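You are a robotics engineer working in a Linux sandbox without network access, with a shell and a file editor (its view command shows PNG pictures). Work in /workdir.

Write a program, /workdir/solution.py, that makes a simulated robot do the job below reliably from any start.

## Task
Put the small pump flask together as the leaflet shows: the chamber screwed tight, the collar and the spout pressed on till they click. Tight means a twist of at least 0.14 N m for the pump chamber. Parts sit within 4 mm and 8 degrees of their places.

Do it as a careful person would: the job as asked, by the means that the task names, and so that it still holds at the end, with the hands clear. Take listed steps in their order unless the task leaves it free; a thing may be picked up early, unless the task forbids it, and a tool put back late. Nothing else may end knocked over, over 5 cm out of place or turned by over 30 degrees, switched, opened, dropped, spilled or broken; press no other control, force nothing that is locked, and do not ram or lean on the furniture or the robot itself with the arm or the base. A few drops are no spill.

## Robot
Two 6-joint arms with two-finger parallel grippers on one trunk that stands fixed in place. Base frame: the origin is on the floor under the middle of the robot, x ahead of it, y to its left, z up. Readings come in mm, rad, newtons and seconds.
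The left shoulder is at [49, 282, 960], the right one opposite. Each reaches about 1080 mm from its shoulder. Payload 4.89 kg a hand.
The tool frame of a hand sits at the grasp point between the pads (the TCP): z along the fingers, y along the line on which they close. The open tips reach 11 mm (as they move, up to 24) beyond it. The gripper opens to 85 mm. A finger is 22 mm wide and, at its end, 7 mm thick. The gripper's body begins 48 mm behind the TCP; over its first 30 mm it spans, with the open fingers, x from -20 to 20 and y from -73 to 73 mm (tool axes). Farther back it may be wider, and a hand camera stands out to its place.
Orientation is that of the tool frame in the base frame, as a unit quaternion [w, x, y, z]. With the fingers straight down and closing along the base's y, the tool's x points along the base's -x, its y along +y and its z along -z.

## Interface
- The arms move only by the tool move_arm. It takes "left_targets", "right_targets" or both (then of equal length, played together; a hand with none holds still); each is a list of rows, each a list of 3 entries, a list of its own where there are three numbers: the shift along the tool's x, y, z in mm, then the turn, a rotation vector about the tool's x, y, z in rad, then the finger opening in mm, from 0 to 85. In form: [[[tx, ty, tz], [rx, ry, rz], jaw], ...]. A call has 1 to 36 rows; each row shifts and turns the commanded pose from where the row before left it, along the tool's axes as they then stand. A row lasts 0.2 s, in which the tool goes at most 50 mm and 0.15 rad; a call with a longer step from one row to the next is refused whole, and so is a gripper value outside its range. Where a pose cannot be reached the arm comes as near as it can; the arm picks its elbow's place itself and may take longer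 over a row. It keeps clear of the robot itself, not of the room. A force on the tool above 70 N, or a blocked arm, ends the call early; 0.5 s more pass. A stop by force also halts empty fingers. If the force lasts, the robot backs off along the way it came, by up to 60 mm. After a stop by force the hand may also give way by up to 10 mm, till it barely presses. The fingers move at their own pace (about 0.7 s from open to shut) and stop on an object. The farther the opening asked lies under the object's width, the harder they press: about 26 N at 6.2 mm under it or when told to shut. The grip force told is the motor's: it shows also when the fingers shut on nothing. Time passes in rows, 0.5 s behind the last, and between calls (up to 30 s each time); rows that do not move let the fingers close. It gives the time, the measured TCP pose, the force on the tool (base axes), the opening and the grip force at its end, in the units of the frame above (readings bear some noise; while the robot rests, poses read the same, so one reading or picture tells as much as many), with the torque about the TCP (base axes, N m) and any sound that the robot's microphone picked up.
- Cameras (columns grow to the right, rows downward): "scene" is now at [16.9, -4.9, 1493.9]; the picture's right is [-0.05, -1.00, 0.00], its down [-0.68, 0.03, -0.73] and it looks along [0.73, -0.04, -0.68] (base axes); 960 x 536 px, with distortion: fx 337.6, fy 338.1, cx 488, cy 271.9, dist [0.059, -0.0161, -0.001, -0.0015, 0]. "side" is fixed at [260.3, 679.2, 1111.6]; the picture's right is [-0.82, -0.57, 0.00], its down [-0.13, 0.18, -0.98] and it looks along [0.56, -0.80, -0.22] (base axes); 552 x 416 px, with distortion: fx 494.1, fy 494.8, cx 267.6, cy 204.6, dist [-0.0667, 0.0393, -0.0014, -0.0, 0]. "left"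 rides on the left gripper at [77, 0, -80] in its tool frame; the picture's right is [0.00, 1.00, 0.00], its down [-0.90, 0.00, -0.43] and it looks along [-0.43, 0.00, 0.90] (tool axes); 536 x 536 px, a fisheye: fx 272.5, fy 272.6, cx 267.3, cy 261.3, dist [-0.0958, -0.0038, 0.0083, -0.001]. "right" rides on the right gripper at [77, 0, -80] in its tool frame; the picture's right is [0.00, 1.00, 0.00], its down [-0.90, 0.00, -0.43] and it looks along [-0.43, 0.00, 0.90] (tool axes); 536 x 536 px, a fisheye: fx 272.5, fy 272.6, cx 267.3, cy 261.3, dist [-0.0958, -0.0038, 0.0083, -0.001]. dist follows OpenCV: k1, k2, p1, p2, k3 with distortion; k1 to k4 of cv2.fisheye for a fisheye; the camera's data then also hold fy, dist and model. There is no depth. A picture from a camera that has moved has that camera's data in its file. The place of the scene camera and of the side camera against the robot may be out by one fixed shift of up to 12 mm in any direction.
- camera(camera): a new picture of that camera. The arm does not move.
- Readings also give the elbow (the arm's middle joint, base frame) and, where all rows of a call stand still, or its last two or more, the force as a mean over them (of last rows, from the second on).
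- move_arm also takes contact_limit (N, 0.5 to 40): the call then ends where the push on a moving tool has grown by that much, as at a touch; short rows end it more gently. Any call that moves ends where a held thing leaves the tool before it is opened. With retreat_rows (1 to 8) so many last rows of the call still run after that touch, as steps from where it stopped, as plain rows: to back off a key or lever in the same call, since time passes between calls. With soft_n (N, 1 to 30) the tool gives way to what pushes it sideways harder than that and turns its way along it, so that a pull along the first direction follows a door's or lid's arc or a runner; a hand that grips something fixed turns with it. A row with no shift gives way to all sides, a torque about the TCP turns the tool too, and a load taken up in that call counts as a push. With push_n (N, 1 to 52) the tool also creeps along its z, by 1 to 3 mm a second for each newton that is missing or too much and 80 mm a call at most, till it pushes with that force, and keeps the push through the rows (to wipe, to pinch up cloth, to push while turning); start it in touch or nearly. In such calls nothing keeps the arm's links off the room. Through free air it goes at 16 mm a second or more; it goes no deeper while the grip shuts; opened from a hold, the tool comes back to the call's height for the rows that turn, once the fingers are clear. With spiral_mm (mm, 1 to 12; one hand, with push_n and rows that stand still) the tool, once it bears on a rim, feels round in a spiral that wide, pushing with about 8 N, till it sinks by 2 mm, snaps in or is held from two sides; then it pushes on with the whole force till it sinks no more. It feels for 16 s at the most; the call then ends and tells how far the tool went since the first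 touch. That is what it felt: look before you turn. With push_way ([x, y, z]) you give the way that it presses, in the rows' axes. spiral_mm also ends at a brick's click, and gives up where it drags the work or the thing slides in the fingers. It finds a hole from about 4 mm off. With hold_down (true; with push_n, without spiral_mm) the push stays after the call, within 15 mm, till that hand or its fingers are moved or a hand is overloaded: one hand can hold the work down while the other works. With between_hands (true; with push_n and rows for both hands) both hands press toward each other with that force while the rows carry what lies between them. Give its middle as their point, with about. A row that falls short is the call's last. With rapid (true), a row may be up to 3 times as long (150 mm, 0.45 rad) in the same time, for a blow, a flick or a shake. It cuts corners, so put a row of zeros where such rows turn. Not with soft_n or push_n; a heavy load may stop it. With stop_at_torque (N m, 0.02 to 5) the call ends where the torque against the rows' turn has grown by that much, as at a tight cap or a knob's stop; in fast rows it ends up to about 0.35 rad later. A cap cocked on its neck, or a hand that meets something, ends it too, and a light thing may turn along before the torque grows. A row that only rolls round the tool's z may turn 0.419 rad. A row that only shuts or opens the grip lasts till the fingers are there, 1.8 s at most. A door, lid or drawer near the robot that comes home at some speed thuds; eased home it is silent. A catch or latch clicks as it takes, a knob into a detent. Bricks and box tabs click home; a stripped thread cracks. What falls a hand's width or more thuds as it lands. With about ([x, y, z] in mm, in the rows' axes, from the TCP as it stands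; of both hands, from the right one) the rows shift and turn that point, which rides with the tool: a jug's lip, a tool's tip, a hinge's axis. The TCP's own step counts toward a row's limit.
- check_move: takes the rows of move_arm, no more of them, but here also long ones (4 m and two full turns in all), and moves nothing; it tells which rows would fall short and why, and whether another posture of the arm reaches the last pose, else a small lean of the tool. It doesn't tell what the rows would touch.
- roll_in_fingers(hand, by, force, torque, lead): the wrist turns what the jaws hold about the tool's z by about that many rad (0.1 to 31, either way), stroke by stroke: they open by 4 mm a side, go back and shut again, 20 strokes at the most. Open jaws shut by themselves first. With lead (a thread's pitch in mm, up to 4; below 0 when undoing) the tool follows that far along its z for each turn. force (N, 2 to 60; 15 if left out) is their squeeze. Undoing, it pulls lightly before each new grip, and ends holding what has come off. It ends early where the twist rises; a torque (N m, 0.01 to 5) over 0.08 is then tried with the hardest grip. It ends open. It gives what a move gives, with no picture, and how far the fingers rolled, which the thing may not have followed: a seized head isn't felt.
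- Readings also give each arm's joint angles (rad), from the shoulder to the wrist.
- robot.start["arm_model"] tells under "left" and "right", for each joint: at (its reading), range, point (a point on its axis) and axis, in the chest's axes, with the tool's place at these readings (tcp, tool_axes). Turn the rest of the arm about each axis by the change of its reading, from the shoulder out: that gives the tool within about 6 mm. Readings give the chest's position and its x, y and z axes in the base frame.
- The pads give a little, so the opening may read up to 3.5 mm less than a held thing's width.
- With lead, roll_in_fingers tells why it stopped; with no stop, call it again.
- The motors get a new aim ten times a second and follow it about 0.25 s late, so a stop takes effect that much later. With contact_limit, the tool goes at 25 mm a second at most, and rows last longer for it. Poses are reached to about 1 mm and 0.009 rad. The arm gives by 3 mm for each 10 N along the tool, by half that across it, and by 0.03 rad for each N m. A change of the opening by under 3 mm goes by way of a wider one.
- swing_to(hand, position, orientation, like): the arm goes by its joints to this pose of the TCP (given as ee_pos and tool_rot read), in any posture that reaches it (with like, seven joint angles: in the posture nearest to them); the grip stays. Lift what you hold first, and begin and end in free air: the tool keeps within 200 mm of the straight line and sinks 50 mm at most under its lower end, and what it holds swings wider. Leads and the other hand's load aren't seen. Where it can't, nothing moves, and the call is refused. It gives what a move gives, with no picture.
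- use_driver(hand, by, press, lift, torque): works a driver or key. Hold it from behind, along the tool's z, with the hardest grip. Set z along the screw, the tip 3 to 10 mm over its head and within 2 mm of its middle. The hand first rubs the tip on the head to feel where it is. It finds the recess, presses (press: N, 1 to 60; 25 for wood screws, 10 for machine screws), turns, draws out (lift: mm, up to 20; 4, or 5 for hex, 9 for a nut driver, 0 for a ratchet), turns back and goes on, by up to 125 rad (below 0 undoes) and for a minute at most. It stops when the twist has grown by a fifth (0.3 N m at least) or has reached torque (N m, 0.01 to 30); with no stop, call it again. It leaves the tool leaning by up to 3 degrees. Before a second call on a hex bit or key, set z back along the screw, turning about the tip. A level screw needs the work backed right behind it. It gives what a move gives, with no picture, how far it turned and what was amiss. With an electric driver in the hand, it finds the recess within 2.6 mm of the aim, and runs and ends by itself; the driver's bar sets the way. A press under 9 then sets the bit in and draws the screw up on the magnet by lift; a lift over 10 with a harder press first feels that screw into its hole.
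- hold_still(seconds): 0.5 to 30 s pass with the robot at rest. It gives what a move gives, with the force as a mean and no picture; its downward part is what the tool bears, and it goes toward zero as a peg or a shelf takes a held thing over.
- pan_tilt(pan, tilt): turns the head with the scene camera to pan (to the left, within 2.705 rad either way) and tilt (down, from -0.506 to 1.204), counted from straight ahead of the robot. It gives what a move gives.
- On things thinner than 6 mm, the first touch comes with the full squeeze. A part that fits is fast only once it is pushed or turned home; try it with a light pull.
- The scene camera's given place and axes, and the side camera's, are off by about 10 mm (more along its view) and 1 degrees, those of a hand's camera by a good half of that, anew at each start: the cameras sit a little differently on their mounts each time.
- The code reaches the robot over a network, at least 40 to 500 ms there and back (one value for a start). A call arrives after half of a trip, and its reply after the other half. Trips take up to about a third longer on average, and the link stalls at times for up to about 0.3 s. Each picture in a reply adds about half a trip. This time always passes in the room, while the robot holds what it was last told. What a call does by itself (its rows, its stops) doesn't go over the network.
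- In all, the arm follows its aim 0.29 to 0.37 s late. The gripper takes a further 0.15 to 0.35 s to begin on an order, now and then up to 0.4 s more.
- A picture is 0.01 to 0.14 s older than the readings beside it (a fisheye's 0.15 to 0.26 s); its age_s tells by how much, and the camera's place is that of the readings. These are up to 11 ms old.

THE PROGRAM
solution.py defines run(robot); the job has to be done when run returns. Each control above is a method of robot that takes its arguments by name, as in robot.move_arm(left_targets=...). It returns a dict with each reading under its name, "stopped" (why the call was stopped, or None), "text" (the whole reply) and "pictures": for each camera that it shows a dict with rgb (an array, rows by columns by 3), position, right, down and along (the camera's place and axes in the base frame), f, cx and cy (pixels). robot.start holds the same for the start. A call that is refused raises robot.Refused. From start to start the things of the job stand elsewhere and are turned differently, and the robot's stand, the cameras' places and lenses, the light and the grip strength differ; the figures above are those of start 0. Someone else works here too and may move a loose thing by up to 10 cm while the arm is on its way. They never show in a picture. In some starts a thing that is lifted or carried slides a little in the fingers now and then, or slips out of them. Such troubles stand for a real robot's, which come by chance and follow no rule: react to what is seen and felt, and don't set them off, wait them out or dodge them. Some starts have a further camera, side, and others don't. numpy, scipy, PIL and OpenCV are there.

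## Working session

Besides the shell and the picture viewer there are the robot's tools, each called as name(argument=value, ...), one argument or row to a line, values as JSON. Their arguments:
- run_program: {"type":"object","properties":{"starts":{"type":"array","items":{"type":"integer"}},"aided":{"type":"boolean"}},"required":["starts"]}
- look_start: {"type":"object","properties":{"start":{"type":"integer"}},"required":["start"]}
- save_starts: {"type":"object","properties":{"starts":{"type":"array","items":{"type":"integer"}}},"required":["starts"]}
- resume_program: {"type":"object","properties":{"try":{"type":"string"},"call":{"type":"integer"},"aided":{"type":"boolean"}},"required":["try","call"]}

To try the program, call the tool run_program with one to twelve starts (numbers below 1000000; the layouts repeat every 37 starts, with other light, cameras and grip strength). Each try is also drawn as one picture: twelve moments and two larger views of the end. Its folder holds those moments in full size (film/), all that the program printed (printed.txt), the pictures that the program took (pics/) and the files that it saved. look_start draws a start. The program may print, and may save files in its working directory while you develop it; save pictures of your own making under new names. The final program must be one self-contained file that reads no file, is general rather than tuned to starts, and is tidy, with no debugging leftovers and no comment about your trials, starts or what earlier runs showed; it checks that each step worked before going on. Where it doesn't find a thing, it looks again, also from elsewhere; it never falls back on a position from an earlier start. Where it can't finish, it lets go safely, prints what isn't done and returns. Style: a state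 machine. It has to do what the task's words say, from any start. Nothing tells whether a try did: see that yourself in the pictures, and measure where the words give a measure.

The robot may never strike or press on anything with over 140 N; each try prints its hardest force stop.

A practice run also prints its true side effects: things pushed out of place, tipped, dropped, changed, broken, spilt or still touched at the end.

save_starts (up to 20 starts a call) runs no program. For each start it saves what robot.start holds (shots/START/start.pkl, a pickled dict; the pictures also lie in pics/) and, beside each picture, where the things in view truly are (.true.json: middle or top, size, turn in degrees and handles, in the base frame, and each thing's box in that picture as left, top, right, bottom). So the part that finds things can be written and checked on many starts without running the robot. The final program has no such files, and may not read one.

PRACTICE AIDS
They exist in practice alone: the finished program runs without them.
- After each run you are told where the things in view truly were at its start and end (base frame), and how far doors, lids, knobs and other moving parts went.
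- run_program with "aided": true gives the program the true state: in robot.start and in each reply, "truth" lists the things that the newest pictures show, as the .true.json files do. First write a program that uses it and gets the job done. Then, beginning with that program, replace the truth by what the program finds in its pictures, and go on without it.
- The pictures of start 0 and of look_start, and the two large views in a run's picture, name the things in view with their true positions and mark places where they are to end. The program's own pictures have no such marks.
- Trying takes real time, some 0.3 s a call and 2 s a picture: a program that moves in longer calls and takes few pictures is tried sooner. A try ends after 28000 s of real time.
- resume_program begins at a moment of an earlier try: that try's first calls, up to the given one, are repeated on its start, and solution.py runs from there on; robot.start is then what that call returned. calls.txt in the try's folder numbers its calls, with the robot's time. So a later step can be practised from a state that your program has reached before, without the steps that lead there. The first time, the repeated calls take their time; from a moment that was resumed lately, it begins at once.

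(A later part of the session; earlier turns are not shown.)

```bash
cd /workdir && cat src/f_job.py; cat dev/wrap.py; cat build.sh res.sh
```

```text
# --------------------------------------------------------------------------------------
# The job

class Job:
    """The state machine. Each state is a method that does one step and returns the next state."""
    MOST_SETBACKS = 7

    def __init__(self, robot):
        self.robot = robot
        self.sounds, self.tight = [], False
        self.arms = [Arm(robot, side, self.sounds) for side in ("right", "left")]
        self.to_do = list(PARTS)
        self.flask_shape = SHAPES["flask"]
        self.things, self.holders = {}, {}
        self.setbacks = self.fruitless_surveys = 0
        self.taken_from = None

    def run(self):
        state = self.survey
        while state:
            try:
                state = state()
            except (Setback, self.robot.Refused) as trouble:
                print(f"{self.part.name}: {trouble}" if self.to_do else trouble)
                self.setbacks += 1
                if state in (self.give_up, self.finish):
                    break
                state = self.recover if self.setbacks <= self.MOST_SETBACKS else self.give_up
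        print("Not fitted: " + ", ".join(part.name for part in self.to_do) if self.to_do else "The flask is together.")

    # What is known

    @property
    def part(self):
        return self.to_do[0]

    @property
    def flask(self):
        return self.things["flask"]

    @property
    def fast(self):
        """Whether the part is fastened, if it has to be: twisted tight, or clicked and not popped off since."""
        return {"": True, "screw": self.tight, "click": self.sounds[-1:] not in ([], ["pop"])}[self.part.fastening]

    def on_flask(self, thing):
        return np.linalg.norm(thing.place - self.destination(self.part.bears).place) < 25

    def known(self, but=""):
        return [thing for group in (self.things, self.holders) for name, thing in group.items() if name != but]

    def in_front(self, but):
        """The known things that are tall enough to hide another."""
        return [thing for thing in self.known(but) if thing.shape.height > 35]

    def note(self, name, thing):
        self.things[name] = thing
        if name in HOLDER_LIFT:
            self.holders[name] = Thing(SHAPES[name + " holder"], thing.place - HOLDER_LIFT[name] * UP)

    def find(self, name, views, places):
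        thing = Thing(self.flask_shape, TABLE_Z * UP) if name == "flask" else standing(name)
        places = clear_of(places, thing.shape.radius, self.known(name))
        found, score = search(views, thing, places, self.in_front(name)) if len(places) else (None, 0)
        if score > LEAST_SCORE[name]:
            self.note(name, found)

    def confirm(self, name, view, keep_yaw=False, others=()):
        """Finds a thing again near where it was, and returns how far that is from there."""
        before = self.things[name]
        thing = Thing(before.shape.core, before.place, before.axes) if keep_yaw else before
        others = [*others, *self.in_front(name)] + ([self.arm.held] if self.arm.load else [])
        found, score = search([view], thing, around(thing.place, 30, 1.5), others)
        if score < LEAST_SCORE[name]:
            del self.things[name]
            raise Setback(f"the {name} is not where it was")
        self.note(name, replace(found, shape=before.shape))
        return np.linalg.norm(found.place - before.place)

    def confirm_load(self, view):
        arm = self.arm
        pinch = arm.tcp + (tip_reach(self.part.width) - 6) * arm.axes[:, 2]
        arm.hold(fit_held(view, arm.held, pinch)[0])

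    def destination(self, height):
        """The part over its place on the flask, with its foot at this height above the flask's."""
        outward = PEG_RADIUS if self.part.name == "spout" else 0.0
        return Thing(SHAPES[self.part.name], self.flask.place + self.flask.axes @ (outward, 0, height), self.flask.axes)

    # Ways through the air

    def clear_height(self):
        """The height at which the lowest point of a hand or its load passes over everything."""
        tops = [thing.footprint()[:, 3].max() for thing in self.known(self.part.name if self.arm.load else "")]
        return max(*tops, TABLE_Z + self.flask_shape.height, TABLE_Z + 160) + HEADROOM

    def travel(self, place, axes):
        """Rises over everything, then goes to the pose, or over it if it lies lower."""
        arm = self.arm
        height = self.clear_height() + max(25.0, arm.tcp[2] - arm.held.place[2] if arm.load else 0.0)
        if arm.tcp[2] < height - 5:
            arm.move(np.append(arm.tcp[:2], height), step=20)
        arm.move(np.append(place[:2], max(place[2], height)), axes, rest=2)

    def park(self):
        if not self.arm.parked:
            self.travel(*self.arm.pose(*PARKING))
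            self.arm.parked = True

    def use(self, arm):
        """Gets the other arm out of this one's way."""
        for self.arm in self.arms:
            if self.arm is not arm:
                self.park()
        self.arm = arm

    def grasps(self, arm):
        """The poses in which a hand can take the part, each with a cost, the cheapest first."""
        part, thing = self.part, self.things[self.part.name]
        pinch, ahead = thing.place + (part.bite + 4) * UP, arm.ahead(thing.place)
        yaws = ahead + np.arange(-120, 121, 15)
        if not thing.shape.is_round:
            pinch, yaws = pinch + 4 * thing.axes[:, 0], [thing.yaw + 180]
        hand, options = hand_points(part.width + 14), []
        for yaw in yaws:
            axes = tool_axes(yaw, PITCH)
            place = pinch - (tip_reach(part.width) - 4) * axes[:, 2]
            strain = abs(wrap(yaw - ahead)) / 10 + np.linalg.norm(place[:2] - arm.base[:2]) / 20
            options.append((crowding(place + hand @ axes.T, self.known(part.name)) + strain, place, axes))
        return sorted(options, key=lambda option: option[0])

    def choose_grasp(self):
        """Takes the hand that suits the part best, and returns the best pose within its reach."""
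        options = {arm: self.grasps(arm) for arm in self.arms}
        for arm in sorted(self.arms, key=lambda arm: options[arm][0][0] - 3 * (arm is self.arm)):
            self.use(arm)
            for _, place, axes in options[arm][:8]:
                if arm.can_reach([(np.append(place[:2], self.clear_height() + 25), axes), (place, axes)]):
                    return place, axes
        raise Setback("neither hand reaches it")

    def pose_over(self, height, aside=(0, 0, 0)):
        """The tool's pose that holds the part upright over its place, or aside of it in the flask's axes."""
        arm, goal = self.arm, self.destination(height)
        lean = np.cross(arm.held.axes[:, 2], UP)
        axes = turned(np.degrees(lean)) @ arm.axes
        if goal.shape.is_round:
            axes = spin(arm.ahead(goal.place) - tool_yaw(axes)) @ axes
        else:
            axes = spin(goal.yaw - bearing(axes @ arm.load.axes[:, 0])) @ axes
        return goal.place + goal.axes @ aside - axes @ arm.load.place, axes

    # The states

    def survey(self):
        """Looks over the table from several sides and finds the flask and the parts."""
        lookouts, views = LOOKOUTS[self.fruitless_surveys % len(LOOKOUTS)], {}
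        for arm in [self.arm] if self.arm.load else self.arms:
            self.use(arm)
            arm.jaw, views[arm] = 0.0 if arm.load else WIDE_OPEN, []
            for lookout in lookouts:
                self.travel(*arm.pose(*lookout))
                views[arm].append(arm.look())
        every_view = sum(views.values(), [])
        wanted = ["flask"] + [part.name for part in self.to_do if not self.arm.load]
        for name in wanted:
            self.things.pop(name, None)
        self.fruitless_surveys += 1
        if not all(arm.calibrated for arm in views):
            self.calibrate(views)
        for name in LEAST_SCORE:
            if name in wanted and name not in self.things:
                self.find(name, every_view, grid(TABLE_X, TABLE_Y, 2 + SHAPES[name].radius / 30))
        if "flask" not in self.things:
            raise Setback("the flask is nowhere to be seen")
        if not self.arm.load and self.part.name not in self.things:
            return self.inspect
        self.fruitless_surveys = 0
        return self.carry if self.arm.load else self.approach

    def calibrate(self, views):
        """Finds how the cameras sit on the hands, from the flask and the plainest parts."""
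        every_view = sum(views.values(), [])
        for view in every_view:
            view.set_mount(np.zeros(6))
        tracks = track_plain_parts(every_view)
        for arm in views:
            arm.mount = rough_mount(views[arm], tracks)
        self.find("flask", every_view, grid(TABLE_X, TABLE_Y, 4))
        for name, track in tracks.items():
            if track:
                self.find(name, every_view, around(np.median([seen.place for seen in track.values()], 0), 30, 2.5))
        for arm in views:
            arm.mount, agreement = fine_mount(views[arm], self.things, arm.mount)
            arm.calibrated = agreement > 0.45
        if not all(arm.calibrated for arm in views):
            raise Setback("the views of a hand camera do not agree")

    def approach(self):
        """Comes down over the part, and looks at it on the way to see that it is still there."""
        name = self.part.name
        if name not in self.things:
            return self.survey
        place, axes = self.choose_grasp()
        arm = self.arm
        arm.jaw = self.part.width + (9 if self.on_flask(self.things[name]) else 14)
        self.travel(place, axes)
        view = arm.look()
        changes = [self.confirm(name, view)]
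        if np.isfinite(sweep(view, self.flask, np.zeros((1, 3)))[0]):
            changes.append(self.confirm("flask", view, keep_yaw=True))
        if max(changes) > 5:
            raise Setback("things have moved")
        place, axes = self.choose_grasp()
        if arm is not self.arm:
            return self.approach
        self.travel(place, axes)
        arm.creep(place + 55 * UP, axes)
        before = self.things[name]
        if self.confirm(name, arm.look()) > 5 or abs(wrap(self.things[name].yaw - before.yaw)) > 10:
            raise Setback("it has moved")
        after = self.things[name]
        turn = after.axes @ before.axes.T
        self.taken_from = after.place + turn @ (place - before.place), turn @ axes
        return self.grasp

    def grasp(self):
        """Takes the part, sees how it sits between the fingers, and lifts it out."""
        arm, (place, axes) = self.arm, self.taken_from
        arm.creep(place + 30 * UP, axes)
        arm.creep(place, axes, step=3)
        arm.grip(self.part.width)
        thing, view = self.things.pop(self.part.name), arm.look()
        others = [self.flask] if self.on_flask(thing) else []
        if thing.shape.is_round:
            thing = search([view], thing, around(thing.place, 6, 1), others)[0]
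        arm.hold(fit_upright([view], thing, others)[0])
        if self.part.fastening and self.on_flask(thing):
            return self.insert
        arm.move(arm.tcp + 15 * UP, step=3)
        arm.move(arm.tcp + 45 * UP, step=10)
        return self.carry

    def carry(self):
        """Brings the part high over the flask, and sees where the flask and the part are."""
        aside = (0, 35, 0) if self.part.name == "spout" else (0, 0, 0)
        self.travel(*self.pose_over(self.clear_height() - TABLE_Z, aside))
        view = self.arm.look()
        self.confirm_load(view)
        if self.confirm("flask", view) > 5:
            raise Setback("the flask has moved")
        return self.aim

    def aim(self):
        """Lowers the part to just over its place, and lines it up from a close look."""
        arm, height = self.arm, self.part.entry + 6
        aside = (15, 0, 0) if self.part.name == "spout" else (0, 0, 0)
        self.travel(*self.pose_over(height, aside))
        arm.creep(*self.pose_over(height, aside))
        arm.creep(*self.pose_over(height), step=2)
        view = arm.look()
        self.confirm_load(view)
        if self.confirm("flask", view, keep_yaw=True) > 3:
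            raise Setback("the flask has moved")
        arm.creep(*self.pose_over(height - 3), step=1)
        return self.insert

    def insert(self):
        """Lowers the part till it bears, and feels for the opening if that is too high or it has to click."""
        arm, part = self.arm, self.part

        def gap():
            return arm.held.place[2] - TABLE_Z - part.bears

        self.sounds.clear()
        if not arm.move(arm.tcp + self.destination(part.seat - 9).place - arm.held.place, step=1.2, contact_limit=4):
            raise Setback("it found nothing to sit on")
        must_click = part.fastening == "click"
        if not self.fast if must_click else gap() > 2.5:
            arm.stay(push_n=14 if must_click else 7, spiral_mm=3, push_way=(-UP @ arm.axes).tolist())
        if gap() > 3 and not (must_click and self.fast):
            raise Setback("it did not go in")
        return self.screw if part.fastening == "screw" else self.release

    def screw(self):
        """Turns the chamber home stroke by stroke, pressing on it so that the flask stays put."""
        arm, axis = self.arm, self.flask.place
        arm.let_go(WIDE_OPEN)
        turn = spin(arm.ahead(axis) - tool_yaw(arm.axes))
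        offset, axes = turn @ (arm.tcp - axis), turn @ arm.axes

        def arc(end, depth, step):
            start = wrap(tool_yaw(arm.axes) - tool_yaw(axes))
            return [(axis + spin(angle) @ offset - depth * UP, spin(angle) @ axes)
                    for angle in np.linspace(start, end, math.ceil(abs(end - start) / step) + 1)]

        for stroke in range(12):
            sunk = min(stroke * THREAD_PITCH * STROKE / 360, self.part.bears - self.part.seat)
            arm.follow(arc(STROKE / 2, sunk, 8))
            arm.grip(self.part.width)
            if arm.follow(arc(-STROKE / 2, sunk + 6, 5), stop_at_torque=0.14) and self.tighten(axis):
                return self.release
            arm.let_go(WIDE_OPEN)
        raise Setback("it does not come tight")

    def tighten(self, axis):
        """Presses straight down and turns on in small steps; tells whether the twist came."""
        arm, twists = self.arm, [0.0, 0.0]
        for angle in (0, *[-2] * 8):
            give = (arm.force - 14 * UP) * (0.15, 0.15, 0.45)
            arm.move(axis + spin(angle) @ (arm.tcp - axis) + give, spin(angle) @ arm.axes, step=3, rest=2)
            twists.append(arm.twist(axis))
            if np.mean(twists[-2:]) > AIMED_TWIST:
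                break
        self.tight = np.mean(twists[-2:]) > LEAST_TWIST
        return self.tight

    def release(self):
        arm = self.arm
        arm.let_go(self.part.width + 9)
        arm.move(arm.tcp + 50 * UP, step=8, rest=2)
        return self.check

    def inspect(self):
        """Goes to look for the part on the flask."""
        goal = self.destination(self.part.seat)
        self.travel(goal.place + (self.part.bite + 70) * UP, tool_axes(self.arm.ahead(goal.place), PITCH))
        return self.check

    def check(self):
        """Sees that the part has stayed in its place, and goes on to the next."""
        part, view = self.part, self.arm.look()
        self.confirm("flask", view, keep_yaw=True, others=[self.destination(part.seat)])
        seated = self.destination(part.seat)
        found, score = search([view], seated, around(seated.place, 10, 1), [self.flask])
        if score < LEAST_SCORE[part.name]:
            raise Setback("it is not to be seen")
        amiss = np.linalg.norm(found.place - seated.place) > 3.2 or abs(wrap(found.yaw - seated.yaw)) > 7
        if not self.fast or (amiss and not part.fastening):
            self.things[part.name] = found
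            raise Setback("it is not home")
        if seated.shape.is_round:
            self.flask_shape = self.flask_shape.topped(seated.shape, part.seat)
            self.note("flask", replace(self.flask, shape=self.flask_shape))
        self.to_do.pop(0)
        self.sounds.clear()
        self.setbacks = self.fruitless_surveys = 0
        return self.approach if self.to_do else self.finish

    def recover(self):
        """Gets the hand out of where it is, and takes up the step again from where it can."""
        arm, name = self.arm, self.part.name
        if arm.load is None:
            arm.let_go(max(arm.opening, self.part.width + 9))
        if arm.move(arm.tcp + 45 * UP, step=3, contact_limit=8) and arm.load:
            return self.release
        if "flask" not in self.things:
            return self.survey
        if arm.load:
            return self.carry
        return self.approach if name in self.things and self.on_flask(self.things[name]) else self.survey

    def give_up(self):
        """Puts down what the hand holds where it came from."""
        arm = self.arm
        if arm.load:
            place, axes = self.taken_from
            self.travel(place, axes)
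            arm.move(place - 5 * UP, axes, step=4, contact_limit=4)
        arm.let_go(arm.opening + 9)
        return self.finish

    def finish(self):
        self.park()


def run(robot):
    Job(robot).run()


# ======================================== development wrapper
import builtins, pickle, time, traceback
LOG = open('log.txt', 'w')
np.set_printoptions(precision=1, suppress=True, linewidth=250)
def log(*a): builtins.print(*a, file=LOG, flush=True)
class Proxy:
    def __init__(s, robot):
        s.r = robot; s.Refused = robot.Refused; s.truth = {}; s.n = 0; s.calls = 0; s.job = None; s.state = ''; s.clock = 0; s.start = s.take(dict(robot.start))
    def take(s, r):
        for x in r.pop('truth', None) or []:
            k = x['name'].split()[-1]; o = s.truth.get(k)
            if k in SHAPES:
                if o and s.job and s.job.to_do and not (k == s.job.part.name and s.state not in ('survey', 'approach')) and (np.linalg.norm(np.subtract(o['centre'], x['centre'])) > 8 or abs(o['tilt'] - x['tilt']) > 5):
                    k in ('gasket', 'siphon', 'valve', 'spring', 'bellows', 'plunger', 'collar', 'chamber') and k not in [q.name for q in s.job.to_do] and s.truth['flask']['yaw'] is not None and s.state in ('screw', 'release') or log('NOTE [%.0f] MOVED' % s.clock, k, o['centre'], o['yaw'], '->', x['centre'], x['yaw'], x['tilt'])
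                s.truth[k] = x
        s.clock = r.get('clock', s.clock); return r
    def true(s, n):
        t = s.truth[n]; P = np.array([*t['centre'][:2], t['foot_top_z'][0]], float); yaw = 0
        if n == 'flask': P -= 18.5 * heading(t['yaw']); yaw = t['yaw'] - 90
        if n == 'spout': yaw = t['yaw'] - 90; P -= 20.5 * heading(yaw)
        return P, yaw, t['tilt']
    def move_arm(s, **k):
        s.calls += 1; r = s.take(s.r.move_arm(**k)); h = 'left' if 'left_targets' in k else 'right'
        extra = {a: b for a, b in r.items() if a == 'heard' or 'reach' in a or 'went' in a}
        w, x, y, z = r[h + '_tool_rot']; A = Rotation.from_quat([x, y, z, w]).as_matrix()
        log(f"  #{s.calls} [{r['clock']:.0f}] {h[0]} {len(k[h+'_targets'])}r", ','.join(a[:7] for a in k if 'targ' not in a), r[h + '_ee_pos'], 'y%.0f p%.0f' % (tool_yaw(A), math.degrees(math.acos(min(1, -A[2, 2])))), 'F', np.array(r.get(h + '_mean force', r[h + '_ft_force'])), 'Tz', r[h + '_torque'][2], 'w', r[h + '_gripper_width'], (r['stopped'] or '').split('): ')[-1][:40], extra or '')
        return r
    def check_move(s, **k):
        s.calls += 1; r = s.r.check_move(**k)
        if any('short' in a for a in r): log('  #%d check' % s.calls, r['text'][:110].replace('\n', ' '))
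        return r
    def hold_still(s, **k): s.calls += 1; return s.take(s.r.hold_still(**k))
    def camera(s, camera):
        s.calls += 1; r = s.take(s.r.camera(camera=camera)); s.n += 1; j = s.job
        name = '%03d_%s_%s' % (s.n, j.part.name, s.state); log('  #%d pic' % s.calls, name)
        pickle.dump(dict(r['pictures'][camera], hand=camera, truth=dict(s.truth), mount=j.arm.mount, readings={camera + '_ee_pos': j.arm.tcp, camera + '_gripper_width': j.arm.opening}, things={n: (t.place, t.axes) for n, t in j.things.items()}, held=(j.arm.held.place, j.arm.held.axes) if j.arm.load else None), open(name + '.pkl', 'wb'))
        return r
SNAPS = {}
def enc(v):
    if isinstance(v, Thing): return ('T', [n for n in SHAPES if SHAPES[n].tubes[0] == v.shape.tubes[0]][0], v.place, v.axes)
    if isinstance(v, dict): return {k: enc(x) for k, x in v.items()}
    return v
def dec(v):
    if isinstance(v, tuple) and v and isinstance(v[0], str) and v[0] == 'T': return Thing(SHAPES[v[1]], v[2], v[3])
    if isinstance(v, dict): return {k: dec(x) for k, x in v.items()}
    return v
def snap(j):
    d = {k: enc(v) for k, v in j.__dict__.items() if k not in ('robot', 'arms', 'arm', 'to_do', 'flask_shape')}
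    return pickle.dumps(dict(d=d, arms=[{k: enc(v) for k, v in a.__dict__.items() if k != 'robot'} for a in j.arms], arm=j.arms.index(j.arm), left=len(j.to_do), truth=j.robot.truth, calls=j.robot.calls))
def unsnap(j, b):
    s = pickle.loads(b); j.__dict__.update(dec(s['d'])); j.arm = j.arms[s['arm']]; j.to_do = list(PARTS[len(PARTS) - s['left']:]); j.robot.truth = s['truth']; j.robot.calls = s['calls']
    for a, d in zip(j.arms, s['arms']): a.__dict__.update(dec(d)); a.sounds = j.sounds
    for part in PARTS[:len(PARTS) - s['left']]: j.flask_shape = j.flask_shape.topped(SHAPES[part.name], part.seat)
    if 'flask' in j.things: j.things['flask'].shape = j.flask_shape
def traced(name):
    f = getattr(Job, name)
    def g(j, *a):
        p = j.robot; p.state = name; part = j.part.name if j.to_do else ''; log('==', name, part, '@%d' % p.calls); t0 = time.process_time()
        SNAPS[p.calls, name] = snap(j); pickle.dump(SNAPS, open('snaps.pickle', 'wb'))
        try: return f(j, *a)
        finally:
            out = []
            for n, t in [*j.things.items(), *([(part, j.arm.held)] if j.arm.load else [])]:
                if name == 'survey' or n in ('flask', part):
                    if n in p.truth:
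                        P, yaw, tilt = p.true(n); out.append('%s err %s%s%s' % (n, t.place - P, '' if t.shape.is_round else ' y%.0f' % wrap(t.yaw - yaw), ' tilt %d' % tilt if tilt else ''))
                    else: out.append('%s at %s y%.0f' % (n, t.place, t.yaw))
            if name == 'check' and part in p.truth: out.append('TRUE %s %s flask yaw %s' % (p.true(part)[0] - p.true('flask')[0], p.truth[part]['tilt'], p.truth['flask']['yaw']))
            if name in ('survey', 'approach', 'grasp', 'carry', 'aim', 'check'): log('   ->', *out, 'cpu %.0f' % (time.process_time() - t0))
            if name == 'survey': log('   mounts', *[a.mount for a in j.arms])
    setattr(Job, name, g)
for _n in 'survey approach grasp carry aim insert screw release check inspect recover give_up finish set_upright'.split():
    if hasattr(Job, _n): traced(_n)
_search = search
def search(views, thing, places, others=()):
    f, sc = _search(views, thing, places, others)
    if sys._getframe(1).f_code.co_name in ('find', 'confirm', 'check', 'find_fallen'): log('     seek', [n for n in SHAPES if SHAPES[n].tubes[0] == thing.shape.tubes[0]][0], '%.2f' % sc, f.place, 'y%.0f' % f.yaw)
    return f, sc
import sys
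def print(*a):
    log('NOTE', *a)
    if str(a[0]).startswith(('Not', 'The flask is')): builtins.print(*a)
def run(robot):
    p = Proxy(robot)
    if 'RESUME' in globals():
        p.start = dict(p.start); [p.start.setdefault(f'{h}_{k}', v) for h in ('left', 'right') for k, v in dict(tool_rot=[0, 0, 1, 0], ee_pos=[0, 0, 0], ft_force=[0, 0, 0], torque=[0, 0, 0], gripper_width=85).items()]
    p.job = j = Job(p)
    if 'RESUME' in globals():
        unsnap(j, RESUME[1]); j.survey = lambda: (j.__dict__.pop('survey'), getattr(j, RESUME[0]))[1]
        if 'STOP_AT' in globals(): setattr(j, STOP_AT, lambda: None)
    try: p.job.run()
    except Exception: log('NOTE CRASH', traceback.format_exc()); raise
#!/bin/bash
cd /workdir
python - "$1" <<'P'
import sys,glob,re
s='\n\n\n'.join(open(f).read().strip('\n') for f in sorted(glob.glob('src/*.py')))+'\n'
open('dev/final.py','w').write(s)
open('solution.py','w').write(s+(open('dev/wrap.py').read() if sys.argv[1]=='dev' else ''))
P
python -m py_compile solution.py && wc -l solution.py; python -m pyflakes dev/final.py 2>/dev/null; awk 'length>120{print FILENAME": "FNR" too long"}' dev/final.py
#!/bin/bash
# res.sh RUN CALL STATE [STOP_AT]
cd /workdir; ./build.sh dev
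python - "$@" <<'P'
import sys,pickle
run,call,state=sys.argv[1:4]
b=pickle.load(open(f'runs/{run}/snaps.pickle','rb'))[int(call),state]
open('solution.py','a').write(f'\nRESUME = {(state,b)!r}\n'+(f'STOP_AT = {sys.argv[4]!r}\n' if len(sys.argv)>4 else ''))
P
```

```bash
cd /workdir && ls runs | tail -20; ls runs/017_start11 | head -80; ls dev; grep -n "== screw" -A60 runs/017_start11/log.txt | cut -c1-200 | head -120
```

```text
013_start5
013_start6
013_start7
013_start8
014_start7
015_start7
016_start7
016_start9
017_start0
017_start10
017_start11
017_start12
017_start13
017_start14
017_start15
017_start16
017_start17
017_start18
017_start19
017_start9
001_gasket_survey.pkl
002_gasket_survey.pkl
003_gasket_survey.pkl
004_gasket_survey.pkl
005_gasket_survey.pkl
006_gasket_survey.pkl
007_gasket_survey.pkl
008_gasket_survey.pkl
009_gasket_approach.pkl
010_gasket_approach.pkl
011_gasket_grasp.pkl
012_gasket_carry.pkl
013_gasket_aim.pkl
014_gasket_check.pkl
015_siphon_approach.pkl
016_siphon_approach.pkl
017_siphon_grasp.pkl
018_siphon_carry.pkl
019_siphon_aim.pkl
020_siphon_check.pkl
021_chamber_approach.pkl
022_chamber_approach.pkl
023_chamber_grasp.pkl
024_chamber_carry.pkl
025_chamber_aim.pkl
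026_chamber_survey.pkl
027_chamber_survey.pkl
028_chamber_survey.pkl
029_chamber_survey.pkl
030_chamber_survey.pkl
031_chamber_survey.pkl
032_chamber_survey.pkl
033_chamber_survey.pkl
034_chamber_approach.pkl
035_chamber_survey.pkl
036_chamber_survey.pkl
037_chamber_survey.pkl
038_chamber_survey.pkl
039_chamber_survey.pkl
040_chamber_survey.pkl
041_chamber_survey.pkl
042_chamber_survey.pkl
043_chamber_approach.pkl
044_chamber_survey.pkl
045_chamber_survey.pkl
046_chamber_survey.pkl
047_chamber_survey.pkl
048_chamber_survey.pkl
049_chamber_survey.pkl
050_chamber_survey.pkl
051_chamber_survey.pkl
052_chamber_approach.pkl
053_chamber_approach.pkl
054_chamber_survey.pkl
055_chamber_survey.pkl
056_chamber_survey.pkl
057_chamber_survey.pkl
058_chamber_survey.pkl
059_chamber_survey.pkl
060_chamber_survey.pkl
061_chamber_survey.pkl
062_chamber_approach.pkl
063_chamber_survey.pkl
064_chamber_survey.pkl
065_chamber_survey.pkl
066_chamber_survey.pkl
067_chamber_survey.pkl
068_chamber_survey.pkl
069_chamber_survey.pkl
070_chamber_survey.pkl
071_chamber_approach.pkl
072_chamber_survey.pkl
073_chamber_survey.pkl
074_chamber_survey.pkl
075_chamber_survey.pkl
076_chamber_survey.pkl
077_chamber_survey.pkl
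078_chamber_survey.pkl
079_chamber_survey.pkl
080_chamber_approach.pkl
aided13.py
base.py
base2.py
e1.py
e10.py
e11.py
e12.py
e13.py
e14.py
e15.py
e16.py
e17.py
e18.py
e19.py
e2.py
e20.py
e21.py
e22.py
e23.py
e3.py
e30.py
e4.py
e5.py
e6.py
e7.py
e8.py
e9.py
final.py
geo.py
ik.py
lib.py
m1.py
mont.py
mounts.pkl
mounts012.pkl
show.py
v1.py
wrap.py
154:== screw chamber @94
155-  #95 [271] l 3r  [814.8, 13.4, 937.0] y-29 p20 F [ 0.5 -0.2  0.1] Tz 0.0 w 85.5  
156-  #96 [274] l 9r  [815.2, 5.0, 937.4] y32 p20 F [-0.1 -0.4 -0.6] Tz 0.0 w 85.5  
157-  #97 [276] l 3r  [815.3, 5.7, 937.4] y32 p20 F [-0.3  0.4  1.1] Tz 0.02 w 58.1  
158-  #98 [281] l 26r stop_at [815.9, 14.4, 936.9] y-41 p20 F [-1.1 -1.5  3.2] Tz -0.05 w 58.1 the torque grew by the amount asked; the 
159-  #99 [282] l 4r  [815.9, 14.4, 936.8] y-41 p20 F [-3.3  0.5  8.9] Tz -0.02 w 58.1  
160-  #100 [284] l 3r  [815.9, 14.6, 936.7] y-43 p21 F [-1.   1.3 13.3] Tz 0.04 w 58.1  
161-  #101 [286] l 3r  [816.2, 14.8, 936.7] y-45 p21 F [-1.4  1.5 13.2] Tz 0.0 w 58.1  
162-  #102 [287] l 3r  [816.2, 15.0, 936.8] y-47 p21 F [ 0.6 -0.4 13.4] Tz 0.0 w 58.1  
163-  #103 [289] l 3r  [816.4, 15.2, 936.8] y-49 p21 F [ 2.1 -1.5 13.1] Tz 0.04 w 58.1  
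164-  #104 [291] l 3r  [816.6, 15.3, 936.8] y-51 p21 F [ 1.1  0.1 13.1] Tz 0.05 w 58.1  
165-  #105 [292] l 3r  [816.8, 15.5, 936.7] y-53 p21 F [-2.1  0.4 15.2] Tz 0.02 w 58.1  
166-  #106 [294] l 3r  [817.0, 15.6, 936.7] y-55 p21 F [ 1.1  0.4 12.9] Tz 0.06 w 58.1  
167-  #107 [296] l 3r  [817.2, 15.8, 936.6] y-57 p21 F [ 1.2  0.5 14.3] Tz 0.07 w 58.1  
168-  #108 [297] l 3r  [817.3, 15.7, 936.7] y-57 p21 F [-1.1  0.3  8.4] Tz 0.01 w 58.1  
169-  #109 [300] l 3r  [817.3, 15.8, 936.7] y-57 p21 F [-0. -0. -0.] Tz 0.01 w 85.1  
170-  #110 [304] l 13r  [813.8, 6.4, 931.3] y32 p20 F [ 0.1  0.8 -0.3] Tz 0.0 w 85.1  
171-  #111 [306] l 3r  [813.9, 6.0, 931.8] y32 p20 F [ 0.6 -1.5  0.3] Tz -0.05 w 57.9  
172-  #112 [312] l 25r stop_at [819.7, 17.6, 930.4] y-88 p20 F [0.8 2.  2.7] Tz 0.01 w 57.9  
173-  #113 [314] l 1r  [820.1, 17.2, 930.6] y-88 p20 F [ 0.1  0.6 -0.2] Tz 0.01 w 57.9  
174-  #114 [317] l 3r  [819.5, 16.8, 931.4] y-88 p20 F [ 0.1  0.2 -0.6] Tz 0.01 w 84.7  
175-  #115 [321] l 16r  [815.6, 6.8, 935.0] y31 p20 F [-0.3 -0.3  0.3] Tz 0.01 w 84.7  
176-  #116 [324] l 3r  [815.6, 6.5, 934.9] y31 p20 F [ 0.1 -0.   0. ] Tz 0.01 w 57.1  
177-  #117 [327] l 25r stop_at [814.4, 9.3, 934.6] y2 p20 F [0.  0.3 1.5] Tz 0.01 w 57.1 the torque grew by the amount asked; the 
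178-  #118 [329] l 4r  [814.4, 9.3, 934.5] y1 p21 F [-0.8  0.7 10.2] Tz 0.03 w 57.1  
179-  #119 [330] l 3r  [814.4, 9.5, 934.5] y-0 p21 F [-0.6  0.8 11.8] Tz 0.03 w 57.1  
180-  #120 [332] l 3r  [814.4, 9.6, 934.5] y-2 p21 F [-1.2  0.4 14.5] Tz 0.05 w 57.1  
181-  #121 [334] l 3r  [814.4, 9.8, 934.5] y-4 p21 F [-2.   0.5 12.9] Tz 0.03 w 57.1  
182-  #122 [335] l 3r  [814.4, 9.9, 934.5] y-6 p21 F [ 1.8  0.1 14.2] Tz 0.02 w 57.1  
183-  #123 [337] l 3r  [814.4, 10.1, 934.4] y-8 p21 F [-1.   0.2 14.8] Tz 0.06 w 57.1  
184-  #124 [339] l 3r  [814.3, 10.3, 934.4] y-10 p21 F [ 1.8  0.7 15.2] Tz 0.03 w 57.1  
185-  #125 [340] l 3r  [814.5, 10.3, 934.4] y-12 p21 F [-0.6  0.6 13.5] Tz 0.04 w 57.1  
186-  #126 [342] l 3r  [814.5, 10.6, 934.4] y-15 p21 F [-0.1 -1.2 13.4] Tz 0.05 w 57.1  
187-  #127 [344] l 3r  [814.6, 10.6, 934.4] y-15 p21 F [-0.2 -1.6  6.2] Tz 0.01 w 57.1  
188-  #128 [346] l 3r  [814.5, 10.5, 934.4] y-15 p21 F [0.1 0.1 0.2] Tz 0.02 w 85.5  
189-  #129 [349] l 7r  [814.1, 7.6, 930.3] y32 p19 F [0.5 0.6 0.5] Tz -0.04 w 85.5  
190-  #130 [352] l 3r  [814.2, 7.0, 930.9] y32 p19 F [ 0.7 -1.9  1.5] Tz 0.0 w 57.3  
191-  #131 [353] l 25r stop_at [814.3, 6.7, 930.8] y32 p20 F [ 0.3 -1.7  0.1] Tz -0.01 w 57.3 the torque grew by the amount asked; the 
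192-  #132 [355] l 5r  [814.3, 6.5, 930.7] y32 p20 F [-0.7 -0.1 10.1] Tz -0.01 w 57.3  
193-  #133 [357] l 3r  [814.1, 6.7, 930.7] y30 p20 F [-1.1  0.7 13.6] Tz 0.03 w 57.3  
194-  #134 [359] l 3r  [814.0, 6.8, 930.6] y28 p20 F [ 1.7  1.1 13.4] Tz 0.01 w 57.3  
195-  #135 [360] l 3r  [813.9, 7.1, 930.6] y26 p20 F [-1.3  1.3 13.8] Tz 0.01 w 57.3  
196-  #136 [362] l 3r  [813.8, 7.3, 930.6] y24 p20 F [-0.6 -1.  13.2] Tz 0.04 w 57.3  
197-  #137 [364] l 3r  [813.7, 7.5, 930.6] y22 p20 F [-0.5 -0.4 14.9] Tz 0.02 w 57.3  
198-  #138 [365] l 3r  [813.6, 7.5, 930.7] y20 p20 F [-0.6 -1.  12.6] Tz 0.04 w 57.3  
199-  #139 [367] l 3r  [813.5, 7.7, 930.6] y18 p20 F [-0.8 -1.1 15.1] Tz -0.01 w 57.3  
200-  #140 [368] l 3r  [813.4, 8.0, 930.6] y16 p20 F [-1.2 -1.4 15.7] Tz 0.03 w 57.3  
201-  #141 [370] l 3r  [813.4, 7.9, 930.6] y16 p20 F [ 0.9 -0.3  6.5] Tz -0.02 w 57.3  
202-  #142 [373] l 3r  [813.4, 7.9, 930.6] y16 p20 F [ 0.1 -0.1  0.1] Tz -0.01 w 85.0  
203-  #143 [374] l 3r  [814.5, 7.2, 929.3] y32 p19 F [-1.1 -0.4 -0.7] Tz -0.01 w 85.0  
204-  #144 [377] l 3r  [814.6, 6.8, 929.3] y32 p19 F [ 0.2 -0.3 -0. ] Tz -0.02 w 57.8  
205-  #145 [378] l 26r stop_at [814.4, 6.7, 929.2] y32 p20 F [-0.9 -0.2  0.2] Tz 0.0 w 57.8 the torque grew by the amount asked; the 
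206-  #146 [380] l 5r  [814.4, 6.9, 929.3] y32 p20 F [-1.5  1.2 10. ] Tz -0.02 w 57.8  
207-  #147 [382] l 3r  [814.3, 7.1, 929.2] y30 p20 F [-0.7  0.5 13.2] Tz -0.01 w 57.8  
208-  #148 [383] l 3r  [814.1, 7.3, 929.2] y28 p20 F [ 2.3 -1.3 13.2] Tz 0.01 w 57.8  
209-  #149 [385] l 3r  [814.1, 7.4, 929.2] y26 p20 F [-1.2  1.7 14.1] Tz 0.05 w 57.8  
210-  #150 [387] l 3r  [814.0, 7.5, 929.2] y24 p20 F [-1.2  0.1 14.8] Tz 0.05 w 57.8  
211-  #151 [388] l 3r  [813.9, 7.7, 929.1] y22 p20 F [-0.3 -0.2 13.1] Tz 0.0 w 57.8  
212-  #152 [390] l 3r  [813.8, 7.9, 929.1] y20 p20 F [-1.2 -0.7 12.6] Tz 0.02 w 57.8  
213-  #153 [392] l 3r  [813.6, 8.1, 929.1] y18 p20 F [-1.5  1.2 15.3] Tz 0.04 w 57.8  
214-  #154 [393] l 3r  [813.4, 8.4, 929.1] y16 p20 F [ 2.  -0.9 14.8] Tz 0.0 w 57.8  
```

View /workdir/start0/pics/000_scene.png

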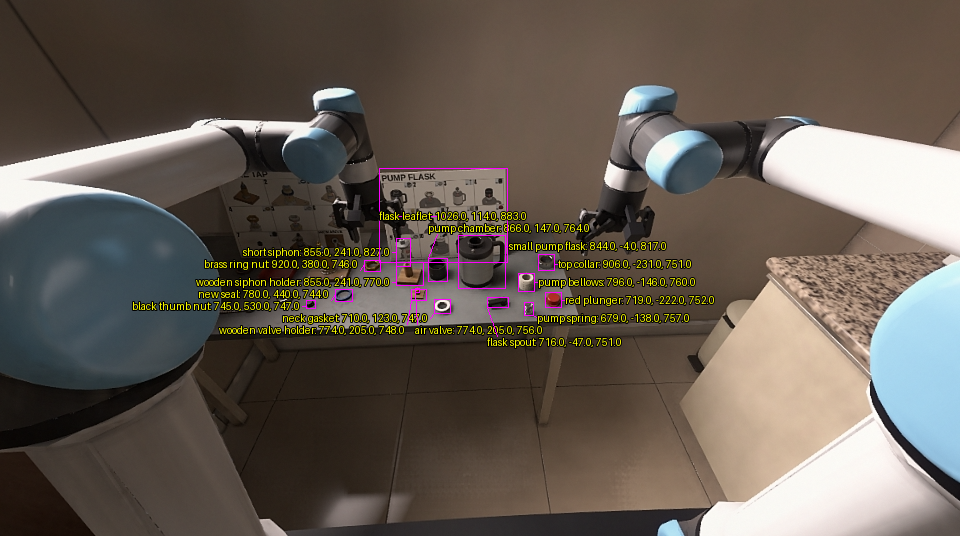

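```bash
cd /workdir && for r in 0 17; do echo "--- $r"; awk '/== screw/{p=1} /== release/{if(p){exit}} p' runs/017_start$r/log.txt | cut -c1-150 | grep -v "^  #.* 3r  .*w 8[45]" | tail -42; done; for r in runs/017_start*; do echo $r $(grep NOTE $r/log.txt | cut -c6-90 | tr '\n' '|' | cut -c1-600); done
```

```text
--- 0
   -> flask err [1.2 0.2 0. ] y-1 chamber err [ 4.2 -0.8 -1. ] cpu 0
== insert chamber @263
  #264 [552] l 9r contact [842.1, 18.5, 931.1] y-28 p20 F [0.5 1.1 1.5] Tz -0.02 w 57.3 the force on the tool changed by as much 
== screw chamber @264
  #266 [556] l 9r  [842.4, 13.3, 932.0] y33 p20 F [ 0.5 -0.4 -0.2] Tz -0.01 w 85.4  
  #267 [559] l 3r  [842.1, 14.0, 932.3] y33 p20 F [-0.7  1.  -0. ] Tz -0.01 w 57.2  
  #268 [566] l 26r stop_at [845.9, 21.0, 931.1] y-87 p20 F [-1.7  3.6 11.3] Tz 0.05 w 57.2  
  #269 [567] l 2r  [845.9, 20.9, 931.2] y-87 p20 F [-2.   3.6  6.7] Tz 0.0 w 57.2  
  #271 [573] l 17r  [842.5, 14.7, 927.4] y33 p20 F [-0.1  0.1  0. ] Tz -0.02 w 85.1  
  #272 [575] l 3r  [842.3, 15.0, 927.4] y33 p20 F [0.  0.3 0.1] Tz 0.02 w 57.3  
  #273 [577] l 26r stop_at [842.3, 15.0, 927.4] y32 p20 F [ 0.  -0.6 -0.2] Tz -0.04 w 57.3 the torque grew by the amount asked; the 
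  #274 [578] l 5r  [842.4, 15.0, 927.4] y33 p20 F [-3.7  1.4 10.1] Tz -0.08 w 57.3  
  #275 [580] l 3r  [842.2, 15.0, 927.4] y31 p20 F [-1.5  1.1 13.3] Tz 0.06 w 57.3  
  #276 [581] l 3r  [842.1, 15.0, 927.4] y29 p20 F [ 1.8 -1.7 13.4] Tz 0.01 w 57.3  
  #277 [582] l 3r  [842.1, 15.0, 927.4] y27 p20 F [-1.1  0.7 13.8] Tz 0.02 w 57.3  
  #278 [584] l 3r  [841.9, 15.1, 927.4] y25 p20 F [ 0.7  0.8 12.4] Tz 0.0 w 57.3  
  #279 [585] l 3r  [841.9, 15.2, 927.4] y23 p20 F [-1.1  2.1 14.5] Tz 0.06 w 57.3  
  #280 [587] l 3r  [841.9, 15.4, 927.4] y21 p21 F [-1.2  0.3 14.9] Tz 0.01 w 57.3  
  #281 [588] l 3r  [841.9, 15.8, 927.2] y19 p21 F [-0.9 -0.1 15.2] Tz 0.03 w 57.3  
  #282 [590] l 3r  [841.8, 15.9, 927.2] y17 p20 F [-1.2  2.3 13.4] Tz 0.04 w 57.3  
  #283 [591] l 3r  [841.7, 16.0, 927.3] y17 p20 F [ 2.6 -1.5  6.1] Tz 0.04 w 57.3  
  #285 [595] l 4r  [843.0, 15.3, 925.1] y33 p20 F [ 0.5 -0.6 -0.7] Tz 0.0 w 85.0  
  #286 [598] l 3r  [843.0, 15.2, 925.3] y33 p19 F [ 0.1 -0.3 -0.1] Tz -0.01 w 57.1  
  #287 [599] l 25r stop_at [843.0, 15.0, 925.3] y32 p20 F [-0.5  1.1  0.1] Tz 0.0 w 57.1 the torque grew by the amount asked; the 
  #288 [600] l 5r  [842.8, 15.0, 925.3] y32 p20 F [ 2.4  1.1 11.2] Tz -0.01 w 57.1  
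  #289 [602] l 3r  [842.9, 15.1, 925.2] y30 p20 F [-0.8  1.5 13.6] Tz 0.05 w 57.1  
  #290 [603] l 3r  [842.8, 15.2, 925.2] y28 p20 F [-1.3  1.7 13.6] Tz 0.03 w 57.1  
  #291 [605] l 3r  [842.8, 15.3, 925.2] y27 p20 F [-1.6  1.9 13.5] Tz 0.03 w 57.1  
  #292 [606] l 3r  [842.6, 15.5, 925.2] y24 p20 F [ 2.4 -0.3 12.8] Tz -0.03 w 57.1  
  #293 [608] l 3r  [842.6, 15.7, 925.1] y22 p20 F [ 0.   0.1 12.9] Tz 0.01 w 57.1  
  #294 [609] l 3r  [842.6, 15.7, 925.1] y21 p20 F [-0.8  2.1 14.7] Tz 0.02 w 57.1  
  #295 [610] l 3r  [842.5, 16.0, 925.0] y18 p20 F [ 0.1  0.8 15.7] Tz -0.01 w 57.1  
  #296 [612] l 3r  [842.5, 16.1, 925.0] y16 p20 F [-0.2  0.1 13.2] Tz 0.0 w 57.1  
  #297 [613] l 2r  [842.5, 16.1, 925.0] y16 p20 F [-0.2  0.   7.2] Tz 0.01 w 57.1  
  #299 [617] l 4r  [842.3, 15.2, 923.4] y33 p20 F [0.6 0.1 0. ] Tz -0.01 w 85.1  
  #300 [619] l 3r  [842.8, 15.2, 924.2] y33 p20 F [ 0.2 -1.9  0.2] Tz -0.02 w 57.8  
NOTE [619] MOVED flask [839.0, 0.0, 817.0] -113.0 -> [829.0, 8.0, 817.0] -151.0 0
  #301 [623] l 25r stop_at [842.1, 18.9, 923.7] y-31 p20 F [ 0.7 -0.6  1.9] Tz -0.25 w 57.8 the torque grew by the amount asked; the 
  #302 [625] l 4r  [842.1, 18.9, 923.7] y-30 p20 F [-1.2  0.2 10.2] Tz -0.25 w 57.8  
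  #303 [626] l 3r  [842.1, 19.0, 923.6] y-31 p20 F [-1.5  0.7 13.1] Tz 0.26 w 57.8  
  #304 [628] l 3r  [842.2, 19.1, 923.6] y-33 p20 F [-1.8  0.9 12.9] Tz 0.22 w 57.8  
  #305 [629] l 3r  [842.6, 19.1, 923.4] y-35 p20 F [-0.3 -2.  14.2] Tz 0.49 w 57.8  
--- 17
  #279 [625] l 3r  [836.3, 11.4, 923.8] y15 p20 F [ 2.9 -0.3 13.8] Tz 0.04 w 58.1  
  #280 [626] l 3r  [836.3, 11.5, 923.7] y13 p20 F [ 0.3  0.5 13.8] Tz 0.03 w 58.1  
  #281 [628] l 3r  [836.4, 11.6, 923.3] y11 p20 F [-0.2  0.7 14.6] Tz 0.03 w 58.1  
  #282 [629] l 3r  [836.4, 11.7, 923.3] y9 p20 F [-0.1 -0.1 13. ] Tz 0.04 w 58.1  
  #283 [630] l 3r  [836.4, 11.8, 923.3] y7 p20 F [-0.8  0.3 14.4] Tz 0.02 w 58.1  
  #284 [632] l 3r  [836.4, 12.0, 923.2] y5 p20 F [-0.8  0.3 14.2] Tz 0.06 w 58.1  
  #285 [633] l 3r  [836.4, 12.0, 923.3] y5 p20 F [ 0.1 -1.7  8.2] Tz 0.03 w 58.1  
  #287 [638] l 5r  [837.0, 10.5, 923.2] y32 p20 F [ 0.4  0.1 -0.2] Tz 0.0 w 85.2  
  #288 [640] l 3r  [836.9, 10.5, 923.7] y32 p20 F [ 0.1 -1.6 -0. ] Tz -0.06 w 57.6  
  #289 [641] l 26r stop_at [836.9, 10.1, 923.6] y32 p20 F [ 1.1 -1.8  0. ] Tz -0.04 w 57.6 the torque grew by the amount asked; the 
  #290 [643] l 5r  [836.9, 10.1, 923.5] y32 p20 F [-1.1  0.5 11. ] Tz -0.02 w 57.6  
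  #291 [645] l 3r  [836.7, 10.2, 923.5] y30 p20 F [-1.2  1.  13.7] Tz 0.02 w 57.6  
  #292 [646] l 3r  [836.7, 10.3, 923.4] y29 p20 F [-1.8  1.  13.9] Tz 0.06 w 57.6  
  #293 [647] l 3r  [836.7, 10.4, 923.4] y26 p20 F [-1.8  0.7 13.6] Tz 0.06 w 57.6  
  #294 [649] l 3r  [836.6, 10.5, 923.4] y25 p20 F [-2.4  0.4 13. ] Tz 0.0 w 57.6  
  #295 [650] l 3r  [836.5, 10.7, 923.4] y23 p20 F [ 0.9 -0.2 13.1] Tz 0.02 w 57.6  
  #296 [652] l 3r  [836.4, 11.1, 923.4] y21 p20 F [ 2.  -2.8 15.1] Tz 0.03 w 57.6  
  #297 [653] l 3r  [836.4, 11.2, 923.4] y18 p20 F [-1.5  0.2 13.7] Tz 0.08 w 57.6  
  #298 [654] l 3r  [836.3, 11.3, 923.4] y17 p20 F [ 1.4  0.2 12.9] Tz 0.06 w 57.6  
  #299 [656] l 2r  [836.3, 11.3, 923.4] y17 p20 F [1.4 0.2 6.2] Tz 0.02 w 57.6  
  #302 [662] l 3r  [836.4, 10.2, 922.3] y33 p19 F [ 0.1 -0.1  0.1] Tz 0.0 w 57.8  
  #303 [664] l 26r stop_at [837.0, 10.3, 922.1] y31 p20 F [0.4 0.2 0.5] Tz 0.0 w 57.8 the torque grew by the amount asked; the 
  #304 [665] l 5r  [836.8, 10.1, 922.0] y32 p20 F [ 2.7  3.4 10.2] Tz -0.05 w 57.8  
  #305 [667] l 3r  [836.8, 10.3, 922.0] y30 p20 F [-1.1  2.3 13.4] Tz 0.03 w 57.8  
  #306 [668] l 3r  [836.7, 10.4, 922.0] y28 p20 F [ 1.6  0.7 13. ] Tz 0.03 w 57.8  
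  #307 [670] l 3r  [836.7, 10.5, 921.9] y26 p20 F [-2.2  1.6 12.6] Tz 0.07 w 57.8  
  #308 [671] l 3r  [836.6, 10.7, 921.9] y24 p20 F [-0.9 -0.6 13.9] Tz 0.03 w 57.8  
  #309 [672] l 3r  [836.5, 11.0, 922.0] y22 p20 F [ 1.7 -1.6 14.7] Tz -0.01 w 57.8  
  #310 [674] l 3r  [836.4, 11.2, 922.0] y20 p20 F [-0.7 -1.3 14.8] Tz 0.05 w 57.8  
  #311 [675] l 3r  [836.4, 11.2, 921.9] y18 p20 F [-1.2  1.4 13.2] Tz 0.07 w 57.8  
  #312 [677] l 3r  [836.3, 11.4, 921.9] y16 p20 F [ 2.3 -0.7 12.8] Tz 0.0 w 57.8  
  #313 [678] l 2r  [836.3, 11.5, 921.9] y16 p20 F [-0.1 -1.4  7.6] Tz 0.01 w 57.8  
  #315 [682] l 4r  [836.5, 10.6, 921.5] y32 p19 F [ 0.  -0.1 -0.1] Tz 0.04 w 85.3  
  #316 [684] l 3r  [836.7, 10.5, 921.9] y32 p19 F [ 0.3 -1.6  0.4] Tz -0.03 w 57.6  
  #317 [690] l 25r stop_at [840.9, 17.9, 920.6] y-87 p20 F [ 0.1 -0.8  4.4] Tz 0.39 w 57.6  
  #318 [691] l 1r  [841.1, 17.6, 920.6] y-87 p20 F [1.2 1.9 1.7] Tz 0.08 w 57.6  
  #320 [697] l 17r  [836.8, 10.4, 925.4] y33 p20 F [-0.1 -0.3  0. ] Tz -0.01 w 84.7  
  #321 [700] l 3r  [837.1, 10.1, 925.7] y33 p20 F [ 0.4 -0.6  0. ] Tz -0.03 w 58.2  
  #322 [701] l 26r stop_at [836.5, 10.4, 925.3] y28 p20 F [-0.5 -0.6  0.1] Tz -0.24 w 58.2 the torque grew by the amount asked; the 
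  #323 [703] l 5r  [836.4, 10.3, 925.2] y28 p20 F [-1.6  3.4 11.1] Tz -0.1 w 58.2  
  #324 [704] l 3r  [836.4, 10.4, 925.2] y27 p21 F [-1.3  1.5 13.1] Tz 0.34 w 58.2  
  #325 [706] l 3r  [836.6, 10.6, 924.6] y25 p21 F [ 2.2 -0.7 13.4] Tz 0.41 w 58.2  
runs/017_start0 chamber: it does not come tight|chamber: it is not home|[619] MOVED flask [839.0, 0.0, 817.0] -113.0 -> [829.0, 8.0, 817.0] -151.0 0|The flask is together.|
runs/017_start10 chamber: it does not come tight|chamber: it is not home|[573] MOVED flask [840.0, -5.0, 817.0] -99.0 -> [825.0, 22.0, 817.0] 162.0 0|bellows: the fingers did not get hold of it|spout: the hand met something on its way|spout: the hand met something on its way|spout: the hand met something on its way|spout: the hand met something on its way|spout: the hand met something on its way|spout: the hand met something on its way|spout: the hand met something on its way|spout: the hand met something on its way|Not fitted: spout|
runs/017_start11 chamber: it does not come tight|chamber: the flask is not where it was|chamber: the flask is not where it was|chamber: the chamber is not where it was|chamber: the flask is not where it was|chamber: the flask is not where it was|chamber: the flask is not where it was|chamber: the flask is not where it was|Not fitted: chamber, valve, spring, bellows, plunger, collar, spout|
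runs/017_start12 [12] MOVED flask [866.0, -1.0, 817.0] -103.0 -> [911.0, -41.0, 817.0] -103.0 0|gasket: the flask is nowhere to be seen|siphon: the hand met something on its way|siphon: the hand met something on its way|siphon: the hand met something on its way|siphon: the hand met something on its way|siphon: the hand met something on its way|siphon: the hand met something on its way|siphon: the hand met something on its way|siphon: the hand met something on its way|Not fitted: siphon, chamber, valve, spring, bellows, plunger, collar, spout|
runs/017_start13 chamber: it does not come tight|chamber: it is not home|collar: it slipped out of the fingers|spout: the hand met something on its way|spout: the hand met something on its way|spout: the hand met something on its way|spout: the hand met something on its way|spout: the hand met something on its way|spout: the hand met something on its way|spout: the hand met something on its way|spout: the hand met something on its way|Not fitted: spout|
runs/017_start14 [163] MOVED chamber [843.0, 126.0, 764.0] -84.0 -> [924.0, 109.0, 764.0] -82.0 0|chamber: the chamber is not where it was|chamber: the hand met something on its way|chamber: the hand met something on its way|chamber: the hand met something on its way|chamber: the hand met something on its way|chamber: the hand met something on its way|chamber: the hand met something on its way|chamber: the hand met something on its way|Not fitted: chamber, valve, spring, bellows, plunger, collar, spout|
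runs/017_start15 chamber: it does not come tight|chamber: things have moved|chamber: the flask is not where it was|chamber: the flask is not where it was|chamber: the flask is not where it was|chamber: things have moved|chamber: things have moved|chamber: things have moved|Not fitted: chamber, valve, spring, bellows, plunger, collar, spout|
runs/017_start16 [420] MOVED flask [843.0, -1.0, 818.0] -94.0 -> [821.0, 4.0, 817.0] 173.0 0|spout: the hand met something on its way|spout: neither hand reaches it|spout: neither hand reaches it|spout: it is not home|spout: neither hand reaches it|spout: neither hand reaches it|spout: neither hand reaches it|spout: neither hand reaches it|Not fitted: spout|
runs/017_start17 chamber: it does not come tight|chamber: it is not home|[884] MOVED plunger [707.0, -198.0, 752.0] -109.0 -> [737.0, -150.0, 752.0] -114.0 0|plunger: the plunger is not where it was|The flask is together.|
runs/017_start18 chamber: it does not come tight|chamber: it is not home|collar: it slipped out of the fingers|collar: the fingers did not get hold of it|collar: things have moved|collar: things have moved|collar: the fingers did not get hold of it|collar: the fingers did not get hold of it|collar: things have moved|collar: things have moved|Not fitted: collar, spout|
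runs/017_start19 chamber: it does not come tight|chamber: it is not home|[624] MOVED flask [868.0, -2.0, 817.0] -95.0 -> [850.0, 7.0, 817.0] -177.0 0|[641] MOVED flask [850.0, 10.0, 819.0] -177.0 -> [855.0, 31.0, 818.0] 140.0 1|spout: it slipped out of the fingers|spout: it is not home|spout: neither hand reaches it|spout: neither hand reaches it|spout: neither hand reaches it|spout: neither hand reaches it|spout: neither hand reaches it|spout: neither hand reaches it|Not fitted: spout|
runs/017_start9 The flask is together.|
```

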